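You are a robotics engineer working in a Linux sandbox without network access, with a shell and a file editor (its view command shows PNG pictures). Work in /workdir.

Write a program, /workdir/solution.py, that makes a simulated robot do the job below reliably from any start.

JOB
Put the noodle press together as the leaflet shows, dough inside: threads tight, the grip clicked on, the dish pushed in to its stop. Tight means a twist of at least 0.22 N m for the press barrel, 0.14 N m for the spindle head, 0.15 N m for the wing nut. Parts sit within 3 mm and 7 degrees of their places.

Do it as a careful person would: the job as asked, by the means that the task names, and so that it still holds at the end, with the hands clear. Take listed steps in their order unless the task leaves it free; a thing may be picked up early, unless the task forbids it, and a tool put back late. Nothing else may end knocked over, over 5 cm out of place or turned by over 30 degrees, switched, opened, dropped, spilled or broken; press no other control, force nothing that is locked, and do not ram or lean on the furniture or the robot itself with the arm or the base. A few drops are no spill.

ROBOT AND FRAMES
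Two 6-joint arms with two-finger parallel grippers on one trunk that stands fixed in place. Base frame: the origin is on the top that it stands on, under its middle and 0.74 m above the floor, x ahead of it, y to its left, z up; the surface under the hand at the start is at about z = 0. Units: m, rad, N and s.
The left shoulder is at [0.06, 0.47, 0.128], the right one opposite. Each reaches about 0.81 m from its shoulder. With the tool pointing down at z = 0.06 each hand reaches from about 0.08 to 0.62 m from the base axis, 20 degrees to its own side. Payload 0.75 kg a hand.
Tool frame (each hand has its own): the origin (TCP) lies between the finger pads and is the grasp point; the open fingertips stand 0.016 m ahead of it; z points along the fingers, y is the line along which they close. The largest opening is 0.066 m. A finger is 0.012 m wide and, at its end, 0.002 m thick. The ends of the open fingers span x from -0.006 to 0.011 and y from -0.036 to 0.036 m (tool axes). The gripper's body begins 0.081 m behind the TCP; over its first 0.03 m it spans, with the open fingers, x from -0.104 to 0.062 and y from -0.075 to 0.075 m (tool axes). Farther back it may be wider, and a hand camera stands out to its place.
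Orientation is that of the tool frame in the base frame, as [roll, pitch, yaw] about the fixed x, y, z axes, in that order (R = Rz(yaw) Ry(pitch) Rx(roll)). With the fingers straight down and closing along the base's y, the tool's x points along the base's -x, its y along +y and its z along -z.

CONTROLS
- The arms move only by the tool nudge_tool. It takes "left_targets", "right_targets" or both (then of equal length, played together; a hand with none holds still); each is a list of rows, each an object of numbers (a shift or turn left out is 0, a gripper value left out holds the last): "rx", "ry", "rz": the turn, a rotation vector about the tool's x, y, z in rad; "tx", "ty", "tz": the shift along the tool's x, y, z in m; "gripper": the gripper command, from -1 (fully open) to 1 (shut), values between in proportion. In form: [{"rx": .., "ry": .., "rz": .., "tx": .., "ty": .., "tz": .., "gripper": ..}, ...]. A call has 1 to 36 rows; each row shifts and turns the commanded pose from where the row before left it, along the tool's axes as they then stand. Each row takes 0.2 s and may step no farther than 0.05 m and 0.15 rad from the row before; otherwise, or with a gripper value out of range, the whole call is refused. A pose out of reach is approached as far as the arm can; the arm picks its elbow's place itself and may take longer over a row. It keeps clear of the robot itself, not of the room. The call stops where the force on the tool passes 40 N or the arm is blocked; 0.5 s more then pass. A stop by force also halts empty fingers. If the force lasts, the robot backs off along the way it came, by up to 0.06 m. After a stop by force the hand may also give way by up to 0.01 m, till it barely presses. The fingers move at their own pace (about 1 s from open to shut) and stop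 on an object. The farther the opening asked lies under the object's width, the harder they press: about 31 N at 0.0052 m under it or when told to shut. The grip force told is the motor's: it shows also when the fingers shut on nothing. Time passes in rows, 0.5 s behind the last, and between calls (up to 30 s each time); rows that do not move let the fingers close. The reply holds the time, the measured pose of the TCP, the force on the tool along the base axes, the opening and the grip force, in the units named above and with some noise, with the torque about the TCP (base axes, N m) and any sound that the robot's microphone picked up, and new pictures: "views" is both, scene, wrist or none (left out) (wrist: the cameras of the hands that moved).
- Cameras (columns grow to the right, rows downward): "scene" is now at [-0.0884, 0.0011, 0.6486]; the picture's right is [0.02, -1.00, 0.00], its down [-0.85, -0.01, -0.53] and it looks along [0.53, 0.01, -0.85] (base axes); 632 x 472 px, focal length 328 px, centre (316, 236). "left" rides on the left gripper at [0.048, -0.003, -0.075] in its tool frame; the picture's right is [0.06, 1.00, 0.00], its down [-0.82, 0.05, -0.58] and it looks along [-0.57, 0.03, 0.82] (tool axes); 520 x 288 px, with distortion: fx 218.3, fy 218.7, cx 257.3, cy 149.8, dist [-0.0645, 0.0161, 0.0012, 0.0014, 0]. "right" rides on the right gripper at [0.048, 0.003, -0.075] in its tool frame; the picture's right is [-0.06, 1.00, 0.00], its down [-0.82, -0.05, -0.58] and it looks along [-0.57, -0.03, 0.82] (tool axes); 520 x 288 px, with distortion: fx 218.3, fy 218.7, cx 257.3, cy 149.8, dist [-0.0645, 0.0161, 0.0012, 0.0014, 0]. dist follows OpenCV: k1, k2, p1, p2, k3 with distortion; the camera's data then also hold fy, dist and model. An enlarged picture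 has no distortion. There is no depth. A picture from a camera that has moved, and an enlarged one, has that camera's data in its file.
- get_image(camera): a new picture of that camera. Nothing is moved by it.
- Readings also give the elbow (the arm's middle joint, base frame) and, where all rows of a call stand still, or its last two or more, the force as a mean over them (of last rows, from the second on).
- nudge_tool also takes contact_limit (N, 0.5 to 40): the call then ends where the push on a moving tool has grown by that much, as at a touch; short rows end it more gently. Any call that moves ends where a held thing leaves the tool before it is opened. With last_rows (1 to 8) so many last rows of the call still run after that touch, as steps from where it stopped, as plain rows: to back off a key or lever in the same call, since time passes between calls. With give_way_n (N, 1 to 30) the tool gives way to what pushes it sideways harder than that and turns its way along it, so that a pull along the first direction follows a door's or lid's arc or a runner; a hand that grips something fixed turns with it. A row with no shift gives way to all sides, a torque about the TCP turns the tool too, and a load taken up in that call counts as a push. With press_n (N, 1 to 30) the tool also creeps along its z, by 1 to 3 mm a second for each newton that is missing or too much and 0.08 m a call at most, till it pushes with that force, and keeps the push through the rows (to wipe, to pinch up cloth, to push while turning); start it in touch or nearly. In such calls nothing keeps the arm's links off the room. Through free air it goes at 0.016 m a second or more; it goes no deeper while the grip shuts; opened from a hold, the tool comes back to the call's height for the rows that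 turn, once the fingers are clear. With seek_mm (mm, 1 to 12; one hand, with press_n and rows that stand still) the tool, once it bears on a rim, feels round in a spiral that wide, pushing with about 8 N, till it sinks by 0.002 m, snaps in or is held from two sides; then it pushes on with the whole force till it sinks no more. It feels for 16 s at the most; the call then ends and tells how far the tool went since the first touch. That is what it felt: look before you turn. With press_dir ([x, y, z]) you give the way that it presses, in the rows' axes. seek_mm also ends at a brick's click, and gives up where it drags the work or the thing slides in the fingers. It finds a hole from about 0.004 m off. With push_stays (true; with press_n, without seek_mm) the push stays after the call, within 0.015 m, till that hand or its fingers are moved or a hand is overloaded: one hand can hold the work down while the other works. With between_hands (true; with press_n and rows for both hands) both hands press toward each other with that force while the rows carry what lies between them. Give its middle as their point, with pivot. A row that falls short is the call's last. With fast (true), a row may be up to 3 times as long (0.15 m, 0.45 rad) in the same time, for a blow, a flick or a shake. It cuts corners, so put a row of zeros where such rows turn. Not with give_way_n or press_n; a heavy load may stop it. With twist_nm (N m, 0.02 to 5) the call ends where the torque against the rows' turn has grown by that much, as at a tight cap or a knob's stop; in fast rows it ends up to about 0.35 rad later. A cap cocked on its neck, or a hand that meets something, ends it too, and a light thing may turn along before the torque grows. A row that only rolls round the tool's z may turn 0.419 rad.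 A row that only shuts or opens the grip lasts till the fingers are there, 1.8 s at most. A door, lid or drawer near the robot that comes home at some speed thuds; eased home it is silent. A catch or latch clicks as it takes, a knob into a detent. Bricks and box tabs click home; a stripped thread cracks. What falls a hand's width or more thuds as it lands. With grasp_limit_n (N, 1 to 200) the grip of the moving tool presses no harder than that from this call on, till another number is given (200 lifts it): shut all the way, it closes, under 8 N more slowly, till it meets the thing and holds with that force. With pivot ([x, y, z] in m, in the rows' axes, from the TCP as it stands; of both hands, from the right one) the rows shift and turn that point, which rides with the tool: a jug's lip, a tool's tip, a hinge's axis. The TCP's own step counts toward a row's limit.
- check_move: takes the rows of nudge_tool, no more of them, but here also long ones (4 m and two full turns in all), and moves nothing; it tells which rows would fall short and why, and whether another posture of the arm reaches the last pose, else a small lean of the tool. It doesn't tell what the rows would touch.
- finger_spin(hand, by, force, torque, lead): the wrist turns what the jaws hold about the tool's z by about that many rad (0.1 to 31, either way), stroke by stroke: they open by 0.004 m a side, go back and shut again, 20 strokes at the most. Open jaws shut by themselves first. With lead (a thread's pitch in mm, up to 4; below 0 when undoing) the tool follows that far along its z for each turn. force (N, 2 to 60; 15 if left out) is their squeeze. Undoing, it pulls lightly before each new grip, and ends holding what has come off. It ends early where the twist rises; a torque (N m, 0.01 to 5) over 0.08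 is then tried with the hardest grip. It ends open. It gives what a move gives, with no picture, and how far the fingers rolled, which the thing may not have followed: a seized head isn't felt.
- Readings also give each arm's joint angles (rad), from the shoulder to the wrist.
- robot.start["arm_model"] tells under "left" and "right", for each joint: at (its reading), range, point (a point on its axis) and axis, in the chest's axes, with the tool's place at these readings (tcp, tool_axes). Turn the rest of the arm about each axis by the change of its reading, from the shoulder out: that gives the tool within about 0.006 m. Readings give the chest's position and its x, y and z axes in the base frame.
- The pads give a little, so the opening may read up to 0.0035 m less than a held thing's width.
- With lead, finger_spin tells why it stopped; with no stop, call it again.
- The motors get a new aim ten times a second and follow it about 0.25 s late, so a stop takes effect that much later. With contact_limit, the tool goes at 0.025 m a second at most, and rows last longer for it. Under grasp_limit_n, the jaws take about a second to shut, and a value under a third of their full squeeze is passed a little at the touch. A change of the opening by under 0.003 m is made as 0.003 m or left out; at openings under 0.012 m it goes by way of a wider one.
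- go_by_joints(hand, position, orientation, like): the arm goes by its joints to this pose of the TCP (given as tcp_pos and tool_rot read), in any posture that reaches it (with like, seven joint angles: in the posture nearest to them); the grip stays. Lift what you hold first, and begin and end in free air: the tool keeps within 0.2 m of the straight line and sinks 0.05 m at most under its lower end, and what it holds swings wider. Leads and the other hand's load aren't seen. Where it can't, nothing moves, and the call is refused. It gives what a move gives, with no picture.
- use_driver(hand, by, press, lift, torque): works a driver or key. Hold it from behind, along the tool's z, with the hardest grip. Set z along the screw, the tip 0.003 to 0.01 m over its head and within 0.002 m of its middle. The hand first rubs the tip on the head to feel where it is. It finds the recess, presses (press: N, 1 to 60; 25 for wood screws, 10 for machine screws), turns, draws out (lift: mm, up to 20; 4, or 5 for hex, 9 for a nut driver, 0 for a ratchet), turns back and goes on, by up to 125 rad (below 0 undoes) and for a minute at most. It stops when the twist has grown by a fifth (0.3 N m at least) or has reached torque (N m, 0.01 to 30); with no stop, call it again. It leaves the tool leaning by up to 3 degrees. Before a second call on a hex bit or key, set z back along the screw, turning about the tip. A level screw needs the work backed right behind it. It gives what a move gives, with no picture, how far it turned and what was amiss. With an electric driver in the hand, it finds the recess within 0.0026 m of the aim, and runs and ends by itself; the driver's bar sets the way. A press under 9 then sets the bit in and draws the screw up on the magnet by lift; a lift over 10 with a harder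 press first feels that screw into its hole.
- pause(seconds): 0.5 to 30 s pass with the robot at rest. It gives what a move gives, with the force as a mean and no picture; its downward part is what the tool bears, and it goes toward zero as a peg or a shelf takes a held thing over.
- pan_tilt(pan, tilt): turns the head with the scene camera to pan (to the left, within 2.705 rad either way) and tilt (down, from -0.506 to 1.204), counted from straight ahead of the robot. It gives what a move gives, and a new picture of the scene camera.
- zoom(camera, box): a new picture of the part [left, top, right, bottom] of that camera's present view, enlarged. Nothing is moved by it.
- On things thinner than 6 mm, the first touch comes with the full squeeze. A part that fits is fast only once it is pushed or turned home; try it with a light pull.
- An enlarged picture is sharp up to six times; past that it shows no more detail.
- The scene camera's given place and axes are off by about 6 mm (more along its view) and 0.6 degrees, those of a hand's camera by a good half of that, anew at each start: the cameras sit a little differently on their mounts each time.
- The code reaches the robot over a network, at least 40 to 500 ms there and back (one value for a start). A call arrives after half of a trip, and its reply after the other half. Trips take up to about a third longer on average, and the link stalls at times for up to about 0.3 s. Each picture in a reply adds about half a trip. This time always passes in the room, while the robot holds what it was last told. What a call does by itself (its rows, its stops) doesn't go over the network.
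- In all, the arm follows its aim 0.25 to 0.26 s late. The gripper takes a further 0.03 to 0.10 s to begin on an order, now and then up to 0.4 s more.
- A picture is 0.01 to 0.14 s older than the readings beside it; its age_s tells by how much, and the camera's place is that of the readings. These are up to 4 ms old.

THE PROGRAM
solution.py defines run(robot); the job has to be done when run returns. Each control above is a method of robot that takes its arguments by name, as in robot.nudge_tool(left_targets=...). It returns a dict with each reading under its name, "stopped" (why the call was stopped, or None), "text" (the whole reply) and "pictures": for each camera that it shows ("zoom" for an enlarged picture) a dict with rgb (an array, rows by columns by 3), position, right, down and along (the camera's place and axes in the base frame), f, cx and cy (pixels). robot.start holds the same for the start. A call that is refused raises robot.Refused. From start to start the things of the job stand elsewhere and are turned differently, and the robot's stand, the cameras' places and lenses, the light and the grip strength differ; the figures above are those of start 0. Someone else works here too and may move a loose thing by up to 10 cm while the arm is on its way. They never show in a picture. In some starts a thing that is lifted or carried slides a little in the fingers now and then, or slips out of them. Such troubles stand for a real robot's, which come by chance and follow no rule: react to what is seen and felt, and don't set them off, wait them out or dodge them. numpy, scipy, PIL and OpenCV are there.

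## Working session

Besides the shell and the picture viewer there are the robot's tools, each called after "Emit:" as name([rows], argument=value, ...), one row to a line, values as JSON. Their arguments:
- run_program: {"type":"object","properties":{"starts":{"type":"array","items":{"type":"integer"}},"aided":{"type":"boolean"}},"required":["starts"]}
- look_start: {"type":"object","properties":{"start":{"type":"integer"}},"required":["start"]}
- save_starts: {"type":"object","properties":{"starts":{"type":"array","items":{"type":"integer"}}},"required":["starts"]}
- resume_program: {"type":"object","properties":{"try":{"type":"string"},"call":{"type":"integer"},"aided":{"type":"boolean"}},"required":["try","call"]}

Start 0 reads:
t: 0.0
left_tcp_pos: [0.3316, 0.1197, 0.2207]
left_tool_rot: [3.123, -0.014, 3.136]
left_ft_force: [0.1, -0.4, -0.3]
left_wrist_torque: [-0.02, 0.0, 0.02]
left_width: 0.0659
left_finger_force: 0.0
left_joint angles: [0.911, 0.314, 0.0, 1.173, 0.0, 1.679, 0.904]
left_elbow: [0.151, 0.3519, 0.3949]
right_tcp_pos: [0.3227, -0.1429, 0.2605]
right_tool_rot: [-3.124, -0.011, -3.135]
right_ft_force: [-0.1, -0.1, 0.0]
right_wrist_torque: [0.05, -0.01, 0.01]
right_width: 0.0659
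right_finger_force: 0.1
right_joint angles: [0.895, 0.237, 0.0, 1.148, -0.002, 1.775, 0.887]
right_elbow: [0.141, -0.3699, 0.406]
chest position: [0.0, 0.0001, 0.1282]
chest axes: [[1.0, 0.0004, 0.0], [-0.0004, 1.0, 0.0], [0.0, 0.0, 1.0]]
head pan, tilt: [0.016, 1.018]
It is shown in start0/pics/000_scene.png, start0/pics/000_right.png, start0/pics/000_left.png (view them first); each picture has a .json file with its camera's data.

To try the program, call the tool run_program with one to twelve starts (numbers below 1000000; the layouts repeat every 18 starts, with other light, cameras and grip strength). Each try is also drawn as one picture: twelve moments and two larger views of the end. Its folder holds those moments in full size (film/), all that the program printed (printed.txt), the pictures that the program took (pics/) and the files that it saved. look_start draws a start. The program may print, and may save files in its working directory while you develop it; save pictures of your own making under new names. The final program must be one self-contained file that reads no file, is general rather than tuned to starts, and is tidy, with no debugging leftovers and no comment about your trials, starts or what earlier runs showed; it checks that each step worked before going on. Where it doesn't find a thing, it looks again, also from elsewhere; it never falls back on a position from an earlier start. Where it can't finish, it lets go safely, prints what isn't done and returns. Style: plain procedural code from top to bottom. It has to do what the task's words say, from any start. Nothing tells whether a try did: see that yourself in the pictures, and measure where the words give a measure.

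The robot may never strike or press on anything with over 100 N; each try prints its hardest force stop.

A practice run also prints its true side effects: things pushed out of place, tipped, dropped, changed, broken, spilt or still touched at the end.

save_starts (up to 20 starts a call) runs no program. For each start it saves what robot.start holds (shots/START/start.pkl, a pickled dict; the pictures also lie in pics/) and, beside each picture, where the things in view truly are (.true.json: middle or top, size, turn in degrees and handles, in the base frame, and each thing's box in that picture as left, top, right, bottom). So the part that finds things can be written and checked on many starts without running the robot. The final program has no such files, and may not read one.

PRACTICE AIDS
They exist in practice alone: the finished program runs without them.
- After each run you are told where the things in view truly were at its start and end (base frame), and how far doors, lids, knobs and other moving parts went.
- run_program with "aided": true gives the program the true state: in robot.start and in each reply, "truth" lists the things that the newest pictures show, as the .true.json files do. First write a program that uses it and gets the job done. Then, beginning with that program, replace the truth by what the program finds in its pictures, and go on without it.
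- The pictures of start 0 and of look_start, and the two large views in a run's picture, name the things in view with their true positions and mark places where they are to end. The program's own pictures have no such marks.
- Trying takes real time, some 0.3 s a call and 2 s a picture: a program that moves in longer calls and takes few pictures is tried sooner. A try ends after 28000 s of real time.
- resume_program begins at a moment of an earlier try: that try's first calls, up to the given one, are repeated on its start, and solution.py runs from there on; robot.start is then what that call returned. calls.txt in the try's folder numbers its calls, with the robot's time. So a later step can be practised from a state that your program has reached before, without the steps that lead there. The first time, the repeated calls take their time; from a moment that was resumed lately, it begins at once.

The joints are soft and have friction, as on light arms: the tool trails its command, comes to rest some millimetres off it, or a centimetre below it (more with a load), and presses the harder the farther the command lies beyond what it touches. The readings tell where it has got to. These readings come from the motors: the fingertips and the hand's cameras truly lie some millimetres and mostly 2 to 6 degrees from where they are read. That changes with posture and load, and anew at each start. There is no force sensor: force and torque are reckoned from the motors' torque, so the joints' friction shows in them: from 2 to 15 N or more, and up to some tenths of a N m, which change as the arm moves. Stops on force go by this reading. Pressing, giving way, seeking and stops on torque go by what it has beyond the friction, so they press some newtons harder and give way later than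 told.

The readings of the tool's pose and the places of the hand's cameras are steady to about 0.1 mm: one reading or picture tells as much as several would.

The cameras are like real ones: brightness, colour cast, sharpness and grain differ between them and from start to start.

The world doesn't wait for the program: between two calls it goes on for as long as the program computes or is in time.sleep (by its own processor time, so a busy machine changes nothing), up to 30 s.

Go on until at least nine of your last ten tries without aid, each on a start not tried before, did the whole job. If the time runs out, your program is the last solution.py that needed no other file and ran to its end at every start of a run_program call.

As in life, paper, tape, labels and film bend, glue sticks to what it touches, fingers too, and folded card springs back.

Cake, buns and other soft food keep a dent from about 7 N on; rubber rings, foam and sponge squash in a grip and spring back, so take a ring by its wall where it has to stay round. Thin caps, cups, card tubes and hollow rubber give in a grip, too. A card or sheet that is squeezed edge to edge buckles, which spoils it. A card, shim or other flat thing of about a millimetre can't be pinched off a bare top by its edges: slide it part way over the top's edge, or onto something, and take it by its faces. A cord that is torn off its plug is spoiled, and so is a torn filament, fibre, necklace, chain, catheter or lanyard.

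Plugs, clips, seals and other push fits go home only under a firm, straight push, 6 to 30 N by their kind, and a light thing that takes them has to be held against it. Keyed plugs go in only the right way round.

```bash
cd /workdir; ls -laR . | head -50; cat start0/pics/*.json; nproc; free -g; python3 -c "import cv2, scipy, numpy; print(cv2.__version__, scipy.__version__, numpy.__version__)"
```

```text
.:
total 16
drwxr-xr-x  4 agent agent 4096 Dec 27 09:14 .
drwxr-xr-x 22 root  root  4096 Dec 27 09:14 ..
drwxr-xr-x  2 agent agent 4096 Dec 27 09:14 pics
drwxr-xr-x  3 agent agent 4096 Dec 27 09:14 start0

./pics:
total 8
drwxr-xr-x 2 agent agent 4096 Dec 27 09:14 .
drwxr-xr-x 4 agent agent 4096 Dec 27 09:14 ..

./start0:
total 12
drwxr-xr-x 3 agent agent 4096 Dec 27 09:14 .
drwxr-xr-x 4 agent agent 4096 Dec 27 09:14 ..
drwxr-xr-x 2 agent agent 4096 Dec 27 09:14 pics

./start0/pics:
total 840
drwxr-xr-x 2 agent agent   4096 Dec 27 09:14 .
drwxr-xr-x 3 agent agent   4096 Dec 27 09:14 ..
-rw-r--r-- 1 agent agent    274 Jan  1  1970 000_left.json
-rw-r--r-- 1 agent agent 181684 Jan  1  1970 000_left.png
-rw-r--r-- 1 agent agent    277 Jan  1  1970 000_right.json
-rw-r--r-- 1 agent agent 192289 Jan  1  1970 000_right.png
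-rw-r--r-- 1 agent agent    198 Jan  1  1970 000_scene.json
-rw-r--r-- 1 agent agent 459342 Jan  1  1970 000_scene.png
{"position": [0.285, 0.1149, 0.2956], "right": [-0.0527, 0.9985, 0.0191], "down": [0.825, 0.0328, 0.5641], "along": [0.5626, 0.0455, -0.8255], "f": 218.3, "cx": 257.3, "cy": 149.8, "fy": 218.7, "dist": [-0.0645, 0.0161, 0.0012, 0.0014, 0], "model": "radial", "age_s": 0.034}{"position": [0.2757, -0.1397, 0.3347], "right": [0.0538, 0.9984, -0.0176], "down": [0.8229, -0.0344, 0.567], "along": [0.5655, -0.045, -0.8235], "f": 218.3, "cx": 257.3, "cy": 149.8, "fy": 218.7, "dist": [-0.0645, 0.0161, 0.0012, 0.0014, 0], "model": "radial", "age_s": 0.044}{"position": [-0.0884, 0.0011, 0.6486], "right": [0.016, -0.9999, 0.0], "down": [-0.8504, -0.0136, -0.5259], "along": [0.5259, 0.0084, -0.8505], "f": 328.4, "cx": 316.0, "cy": 236.0, "age_s": 0.048}2
               total        used        free      shared  buff/cache   available
Mem:               3           0           3           0           0           3
Swap:              0           0           0
4.12.0 1.16.1 2.3.5
```

View /workdir/start0/pics/000_scene.png

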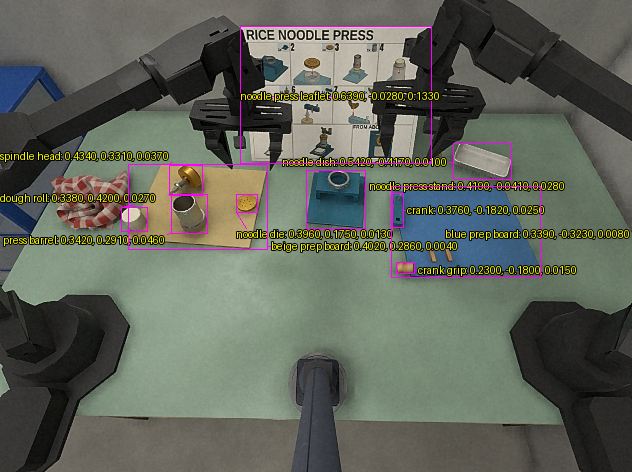

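View /workdir/start0/pics/000_right.png

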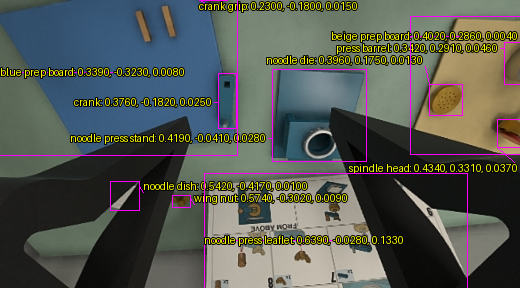

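View /workdir/start0/pics/000_left.png

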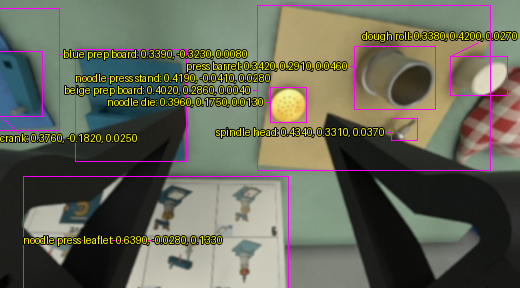

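Emit:
save_starts(starts=[0,1,2,3,4,5,6,7,8,9,10,11,12,13,14,15,16,17])

```text
shots/0: start.pkl, pics/000_scene.true.json, pics/000_right.true.json, pics/000_left.true.json
shots/1: start.pkl, pics/000_scene.true.json, pics/000_right.true.json, pics/000_left.true.json
shots/2: start.pkl, pics/000_scene.true.json, pics/000_right.true.json, pics/000_left.true.json
shots/3: start.pkl, pics/000_scene.true.json, pics/000_right.true.json, pics/000_left.true.json
shots/4: start.pkl, pics/000_scene.true.json, pics/000_right.true.json, pics/000_left.true.json
shots/5: start.pkl, pics/000_scene.true.json, pics/000_right.true.json, pics/000_left.true.json
shots/6: start.pkl, pics/000_scene.true.json, pics/000_right.true.json, pics/000_left.true.json
shots/7: start.pkl, pics/000_scene.true.json, pics/000_right.true.json, pics/000_left.true.json
shots/8: start.pkl, pics/000_scene.true.json, pics/000_right.true.json, pics/000_left.true.json
shots/9: start.pkl, pics/000_scene.true.json, pics/000_right.true.json, pics/000_left.true.json
shots/10: start.pkl, pics/000_scene.true.json, pics/000_right.true.json, pics/000_left.true.json
shots/11: start.pkl, pics/000_scene.true.json, pics/000_right.true.json, pics/000_left.true.json
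shots/12: start.pkl, pics/000_scene.true.json, pics/000_right.true.json, pics/000_left.true.json
shots/13: start.pkl, pics/000_scene.true.json, pics/000_right.true.json, pics/000_left.true.json
shots/14: start.pkl, pics/000_scene.true.json, pics/000_right.true.json, pics/000_left.true.json
shots/15: start.pkl, pics/000_scene.true.json, pics/000_right.true.json, pics/000_left.true.json
shots/16: start.pkl, pics/000_scene.true.json, pics/000_right.true.json, pics/000_left.true.json
shots/17: start.pkl, pics/000_scene.true.json, pics/000_right.true.json, pics/000_left.true.json
```

```bash
cd /workdir; ls -R shots | head -30; cat shots/0/pics/*scene*.true.json; python3 -c "
import pickle
d=pickle.load(open('shots/0/start.pkl','rb'))
for k,v in d.items():
    if k=='pictures':
        for c,p in v.items(): print(c,{a:(b if a!='rgb' else b.shape) for a,b in p.items()})
    else: print(k,':',v)
"
```

```text
shots:
0
1
10
11
12
13
14
15
16
17
2
3
4
5
6
7
8
9

shots/0:
pics
start.pkl

shots/0/pics:
000_left.json
000_left.png
000_left.true.json
000_right.json
000_right.png
{"time_s": 0.0, "things": [{"name": "noodle press stand", "centre": [0.419, -0.041, 0.028], "size": [0.132, 0.156, 0.056], "yaw": -96.0, "tilt": 0, "foot_top_z": [0.0, 0.056], "box": [306, 170, 365, 228]}, {"name": "noodle die", "centre": [0.396, 0.175, 0.013], "size": [0.049, 0.049, 0.01], "yaw": 13.0, "tilt": 0, "foot_top_z": [0.008, 0.018], "box": [236, 194, 257, 212]}, {"name": "dough roll", "centre": [0.338, 0.42, 0.027], "size": [0.041, 0.041, 0.038], "yaw": 34.0, "tilt": 0, "foot_top_z": [0.008, 0.046], "box": [121, 207, 147, 231]}, {"name": "crank", "centre": [0.376, -0.182, 0.025], "size": [0.08, 0.023, 0.034], "yaw": -9.0, "tilt": 0, "foot_top_z": [0.008, 0.042], "box": [392, 193, 403, 227]}, {"name":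 "noodle dish", "centre": [0.542, -0.417, 0.01], "size": [0.074, 0.136, 0.02], "yaw": 153.0, "tilt": 0, "foot_top_z": [0.0, 0.02], "box": [453, 143, 511, 179]}, {"name": "press barrel", "centre": [0.342, 0.291, 0.046], "size": [0.058, 0.058, 0.075], "yaw": 86.0, "tilt": 0, "foot_top_z": [0.008, 0.083], "box": [171, 194, 207, 233]}, {"name": "spindle head", "centre": [0.434, 0.331, 0.037], "size": [0.058, 0.058, 0.082], "yaw": 147.0, "tilt": 90, "foot_top_z": [0.008, 0.066], "box": [169, 165, 202, 195]}, {"name": "wing nut", "centre": [0.574, -0.302, 0.009], "size": [0.04, 0.017, 0.021], "yaw": -91.0, "tilt": 90, "foot_top_z": [0.0, 0.017]}, {"name": "crank grip", "centre": [0.23, -0.18, 0.015], "size": [0.024, 0.024, 0.034], "yaw": 140.0, "tilt": 111, "foot_top_z": [-0.007, 0.037], "box": [396, 262, 414, 273]}, {"name": "beige prep board", "centre": [0.402, 0.286, 0.004], "size": [0.28, 0.23, 0.008], "yaw": -94.0, "tilt": 0, "foot_top_z": [0.0, 0.008], "box": [128, 164, 267, 249]}, {"name": "blue prep board", "centre": [0.339, -0.323, 0.008], "size": [0.28, 0.23, 0.016], "yaw": -86.0, "tilt": 0, "foot_top_z": [0.0, 0.016], "box": [391, 186, 540, 277]}, {"name": "noodle press leaflet", "centre": [0.639, -0.028, 0.133], "size": [0.42, 0.193, 0.265], "yaw": -90.0, "tilt": 0, "foot_top_z": [0.0, 0.265], "box": [240, 26, 431, 163]}]}stopped : None
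text : t: 0.0
left_tcp_pos: [0.3316, 0.1197, 0.2207]
left_tool_rot: [3.123, -0.014, 3.136]
left_ft_force: [0.1, -0.4, -0.3]
left_wrist_torque: [-0.02, 0.0, 0.02]
left_width: 0.0659
left_finger_force: 0.0
left_joint angles: [0.911, 0.314, 0.0, 1.173, 0.0, 1.679, 0.904]
left_elbow: [0.151, 0.3519, 0.3949]
right_tcp_pos: [0.3227, -0.1429, 0.2605]
right_tool_rot: [-3.124, -0.011, -3.135]
right_ft_force: [-0.1, -0.1, 0.0]
right_wrist_torque: [0.05, -0.01, 0.01]
right_width: 0.0659
right_finger_force: 0.1
right_joint angles: [0.895, 0.237, 0.0, 1.148, -0.002, 1.775, 0.887]
right_elbow: [0.141, -0.3699, 0.406]
chest position: [0.0, 0.0001, 0.1282]
chest axes: [[1.0, 0.0004, 0.0], [-0.0004, 1.0, 0.0], [0.0, 0.0, 1.0]]
head pan, tilt: [0.016, 1.018]
t : 0.0
left_tcp_pos : [0.3316, 0.1197, 0.2207]
left_tool_rot : [3.123, -0.014, 3.136]
left_ft_force : [0.1, -0.4, -0.3]
left_wrist_torque : [-0.02, 0.0, 0.02]
left_width : 0.0659
left_finger_force : 0.0
left_joint angles : [0.911, 0.314, 0.0, 1.173, 0.0, 1.679, 0.904]
left_elbow : [0.151, 0.3519, 0.3949]
right_tcp_pos : [0.3227, -0.1429, 0.2605]
right_tool_rot : [-3.124, -0.011, -3.135]
right_ft_force : [-0.1, -0.1, 0.0]
right_wrist_torque : [0.05, -0.01, 0.01]
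right_width : 0.0659
right_finger_force : 0.1
right_joint angles : [0.895, 0.237, 0.0, 1.148, -0.002, 1.775, 0.887]
right_elbow : [0.141, -0.3699, 0.406]
chest position : [0.0, 0.0001, 0.1282]
chest axes : [[1.0, 0.0004, 0.0], [-0.0004, 1.0, 0.0], [0.0, 0.0, 1.0]]
head pan, tilt : [0.016, 1.018]
scene {'position': array([-0.0884,  0.0011,  0.6486]), 'right': array([ 0.016 , -0.9999,  0.    ]), 'down': array([-0.8504, -0.0136, -0.5259]), 'along': array([ 0.5259,  0.0084, -0.8505]), 'f': 328.4, 'cx': 316.0, 'cy': 236.0, 'age_s': 0.048, 'rgb': (472, 632, 3)}
right {'position': array([ 0.2757, -0.1397,  0.3347]), 'right': array([ 0.0538,  0.9984, -0.0176]), 'down': array([ 0.8229, -0.0344,  0.567 ]), 'along': array([ 0.5655, -0.045 , -0.8235]), 'f': 218.3, 'cx': 257.3, 'cy': 149.8, 'fy': 218.7, 'dist': array([-0.0645,  0.0161,  0.0012,  0.0014,  0.    ]), 'model': 'radial', 'age_s': 0.044, 'rgb': (288, 520, 3)}
left {'position': array([0.285 , 0.1149, 0.2956]), 'right': array([-0.0527,  0.9985,  0.0191]), 'down': array([0.825 , 0.0328, 0.5641]), 'along': array([ 0.5626,  0.0455, -0.8255]), 'f': 218.3, 'cx': 257.3, 'cy': 149.8, 'fy': 218.7, 'dist': array([-0.0645,  0.0161,  0.0012,  0.0014,  0.    ]), 'model': 'radial', 'age_s': 0.034, 'rgb': (288, 520, 3)}
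arm_model : {'left': {'at': [0.91106, 0.31416, 0.0, 1.17199, 0.00017, 1.67901, 0.90426], 'range': [[-3.05433, 3.05433], [-1.81514, 1.22173], [0.0, 0.0], [0.03491, 3.10669], [-3.05433, 3.05433], [-1.8326, 2.19911], [-3.05433, 3.05433]], 'point': [[0.06, 0.47, -0.048], [0.06, 0.47, 0.0], [0.06, 0.47, 0.0], [0.1515, 0.352, 0.267], [0.2737, 0.1945, 0.2839], [0.3347, 0.1158, 0.2923], [0.3332, 0.1177, 0.1876]], 'axis': [[0.0, 0.0, -1.0], [0.7902, 0.6129, 0.0], [0.0, 0.0, 0.0], [0.7902, 0.6129, 0.0], [-0.6107, 0.7873, -0.0845], [0.7902, 0.6129, -0.0002], [0.0146, -0.0185, 0.9997]], 'slides': [False, False, False, False, False, False, False], 'tcp': [0.3319, 0.1195, 0.0926], 'tool_axes': [[-0.9999, 0.0059, 0.0139], [0.0062, 0.9998, 0.0184], [-0.0138, 0.0185, -0.9997]]}, 'right': {'at': [0.89518, 0.23806, 0.0, 1.14895, -0.00209, 1.77465, 0.8875], 'range': [[-3.05433, 3.05433], [-1.81514, 1.22173], [0.0, 0.0], [0.03491, 3.10669], [-3.05433, 3.05433], [-1.8326, 2.19911], [-3.05433, 3.05433]], 'point': [[0.06, -0.47, -0.048], [0.06, -0.47, 0.0], [0.06, -0.47, 0.0], [0.1404, -0.3696, 0.2775], [0.2634, -0.2162, 0.3141], [0.3249, -0.1395, 0.3323], [0.3237, -0.1413, 0.2276]], 'axis': [[0.0, 0.0, 1.0], [-0.7803, 0.6254, 0.0], [0.0, 0.0, 0.0], [-0.7803, 0.6254, 0.0], [0.6148, 0.7672, 0.1827], [-0.7801, 0.6257, -0.0021], [-0.011, -0.0171, -0.9998]], 'slides': [False, False, False, False, False, False, False], 'tcp': [0.3228, -0.1429, 0.1326], 'tool_axes': [[-0.9999, -0.0064, 0.0103], [-0.0066, 0.9998, -0.017], [-0.0102, -0.0171, -0.9998]]}}
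```

```bash
cd /workdir; python3 -c "
import json
for s in range(18):
    d=json.load(open(f'shots/{s}/pics/000_scene.true.json'))
    print('start',s)
    for t in d['things']:
        print('   %-22s'%t['name'],t['centre'],t['size'],t['yaw'],t['tilt'],t['foot_top_z'],{k:v for k,v in t.items() if k not in ('name','centre','size','yaw','tilt','foot_top_z','box')})
"
python3 -c "
from PIL import Image
W=Image.new('RGB',(632*3,330*3))
for k in range(2):
  for i in range(9):
    im=Image.open(f'/workdir/shots/{k*9+i}/pics/000_scene.png').crop((0,0,632,330))
    W.paste(im,((i%3)*632,(i//3)*330))
  W.save(f'/tmp/m{k}.png')
"
```

```text
start 0
   noodle press stand     [0.419, -0.041, 0.028] [0.132, 0.156, 0.056] -96.0 0 [0.0, 0.056] {}
   noodle die             [0.396, 0.175, 0.013] [0.049, 0.049, 0.01] 13.0 0 [0.008, 0.018] {}
   dough roll             [0.338, 0.42, 0.027] [0.041, 0.041, 0.038] 34.0 0 [0.008, 0.046] {}
   crank                  [0.376, -0.182, 0.025] [0.08, 0.023, 0.034] -9.0 0 [0.008, 0.042] {}
   noodle dish            [0.542, -0.417, 0.01] [0.074, 0.136, 0.02] 153.0 0 [0.0, 0.02] {}
   press barrel           [0.342, 0.291, 0.046] [0.058, 0.058, 0.075] 86.0 0 [0.008, 0.083] {}
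   spindle head           [0.434, 0.331, 0.037] [0.058, 0.058, 0.082] 147.0 90 [0.008, 0.066] {}
   wing nut               [0.574, -0.302, 0.009] [0.04, 0.017, 0.021] -91.0 90 [0.0, 0.017] {}
   crank grip             [0.23, -0.18, 0.015] [0.024, 0.024, 0.034] 140.0 111 [-0.007, 0.037] {}
   beige prep board       [0.402, 0.286, 0.004] [0.28, 0.23, 0.008] -94.0 0 [0.0, 0.008] {}
   blue prep board        [0.339, -0.323, 0.008] [0.28, 0.23, 0.016] -86.0 0 [0.0, 0.016] {}
   noodle press leaflet   [0.639, -0.028, 0.133] [0.42, 0.193, 0.265] -90.0 0 [0.0, 0.265] {}
start 1
   noodle press stand     [0.321, 0.012, 0.028] [0.132, 0.156, 0.056] -84.0 0 [0.0, 0.056] {}
   noodle die             [0.372, 0.355, 0.013] [0.049, 0.049, 0.01] 10.0 0 [0.008, 0.018] {}
   dough roll             [0.107, 0.249, 0.019] [0.041, 0.041, 0.038] 68.0 0 [0.0, 0.038] {}
   crank                  [0.293, 0.148, 0.022] [0.08, 0.023, 0.034] 60.0 6 [0.0, 0.043] {}
   noodle dish            [0.229, -0.415, 0.016] [0.074, 0.136, 0.02] -13.0 5 [0.0, 0.033] {}
   press barrel           [0.287, 0.362, 0.036] [0.058, 0.058, 0.075] -41.0 94 [0.004, 0.067] {}
   spindle head           [0.349, 0.272, 0.049] [0.058, 0.058, 0.082] 87.0 0 [0.008, 0.09] {}
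   wing nut               [0.347, -0.108, 0.016] [0.04, 0.017, 0.021] 146.0 90 [0.002, 0.03] {}
   crank grip             [0.215, -0.107, 0.016] [0.024, 0.024, 0.034] 49.0 113 [-0.004, 0.035] {}
   blue prep board        [0.266, -0.251, 0.008] [0.28, 0.23, 0.016] -87.0 0 [0.0, 0.016] {}
   beige prep board       [0.302, 0.32, 0.004] [0.28, 0.23, 0.008] -93.0 0 [0.0, 0.008] {}
   noodle press leaflet   [0.548, 0.038, 0.133] [0.42, 0.193, 0.265] -89.0 0 [0.0, 0.265] {}
start 2
   noodle press stand     [0.392, 0.032, 0.028] [0.132, 0.156, 0.056] -95.0 0 [0.0, 0.056] {}
   noodle die             [0.213, 0.285, 0.009] [0.049, 0.049, 0.01] 72.0 13 [-0.003, 0.021] {}
   dough roll             [0.352, 0.182, 0.019] [0.041, 0.041, 0.038] 11.0 0 [0.0, 0.038] {}
   crank                  [0.197, 0.177, 0.017] [0.08, 0.023, 0.034] -143.0 0 [0.0, 0.034] {}
   noodle dish            [0.305, -0.345, 0.018] [0.074, 0.136, 0.02] -163.0 6 [0.0, 0.036] {}
   press barrel           [0.347, 0.416, 0.036] [0.058, 0.058, 0.075] -118.0 94 [0.004, 0.067] {}
   spindle head           [0.396, 0.32, 0.049] [0.058, 0.058, 0.082] 88.0 0 [0.008, 0.09] {}
   wing nut               [0.379, -0.141, 0.017] [0.04, 0.017, 0.021] 172.0 90 [0.008, 0.025] {}
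   crank grip             [0.196, -0.102, 0.011] [0.024, 0.024, 0.034] 135.0 86 [-0.006, 0.029] {}
   blue prep board        [0.355, -0.205, 0.008] [0.28, 0.23, 0.016] -94.0 0 [0.0, 0.016] {}
   beige prep board       [0.348, 0.367, 0.004] [0.28, 0.23, 0.008] -92.0 0 [0.0, 0.008] {}
   noodle press leaflet   [0.6, 0.09, 0.133] [0.42, 0.193, 0.265] -90.0 0 [0.0, 0.265] {}
start 3
   noodle press stand     [0.384, -0.098, 0.028] [0.132, 0.156, 0.056] -72.0 0 [0.0, 0.056] {}
   noodle die             [0.155, 0.337, 0.005] [0.049, 0.049, 0.01] 101.0 0 [0.0, 0.01] {}
   dough roll             [0.286, 0.121, 0.027] [0.041, 0.041, 0.038] -132.0 0 [0.008, 0.046] {}
   crank                  [0.252, -0.279, 0.028] [0.08, 0.023, 0.034] 170.0 28 [0.007, 0.049] {}
   noodle dish            [0.274, -0.362, 0.018] [0.074, 0.136, 0.02] -90.0 0 [0.008, 0.028] {}
   press barrel           [0.293, 0.212, 0.046] [0.058, 0.058, 0.075] 85.0 0 [0.008, 0.083] {}
   spindle head           [0.375, 0.215, 0.037] [0.058, 0.058, 0.082] -157.0 90 [0.008, 0.066] {}
   wing nut               [0.402, -0.572, 0.009] [0.04, 0.017, 0.021] -121.0 90 [0.0, 0.017] {}
   crank grip             [0.484, -0.386, 0.011] [0.024, 0.024, 0.034] -78.0 87 [-0.006, 0.029] {}
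   beige prep board       [0.353, 0.207, 0.004] [0.28, 0.23, 0.008] -95.0 0 [0.0, 0.008] {}
   blue prep board        [0.335, -0.35, 0.008] [0.28, 0.23, 0.016] -89.0 0 [0.0, 0.016] {}
   noodle press leaflet   [0.593, -0.075, 0.133] [0.42, 0.193, 0.265] -90.0 0 [0.0, 0.265] {}
start 4
   noodle press stand     [0.304, -0.152, 0.028] [0.132, 0.156, 0.056] -58.0 0 [0.0, 0.056] {}
   noodle die             [0.099, 0.022, 0.005] [0.049, 0.049, 0.01] -39.0 0 [0.0, 0.01] {}
   dough roll             [0.122, 0.283, 0.019] [0.041, 0.041, 0.038] -143.0 0 [0.0, 0.038] {}
   crank                  [0.2, -0.385, 0.033] [0.08, 0.023, 0.034] 26.0 0 [0.016, 0.05] {}
   noodle dish            [0.256, -0.528, 0.018] [0.074, 0.136, 0.02] 151.0 0 [0.008, 0.028] {}
   press barrel           [0.324, 0.222, 0.036] [0.058, 0.058, 0.075] -156.0 94 [-0.007, 0.078] {}
   spindle head           [0.37, 0.142, 0.037] [0.058, 0.058, 0.082] 73.0 90 [0.0, 0.074] {}
   wing nut               [0.355, -0.289, 0.016] [0.04, 0.017, 0.021] 154.0 90 [0.002, 0.03] {}
   crank grip             [0.417, -0.457, 0.011] [0.024, 0.024, 0.034] -9.0 87 [-0.006, 0.029] {}Traceback (most recent call last):
  File "<string>", line 7, in <module>
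    print('   %-22s'%t['name'],t['centre'],t['size'],t['yaw'],t['tilt'],t['foot_top_z'],{k:v for k,v in t.items() if k not in ('name','centre','size','yaw','tilt','foot_top_z','box')})
                                           ~^^^^^^^^
KeyError: 'size'
```

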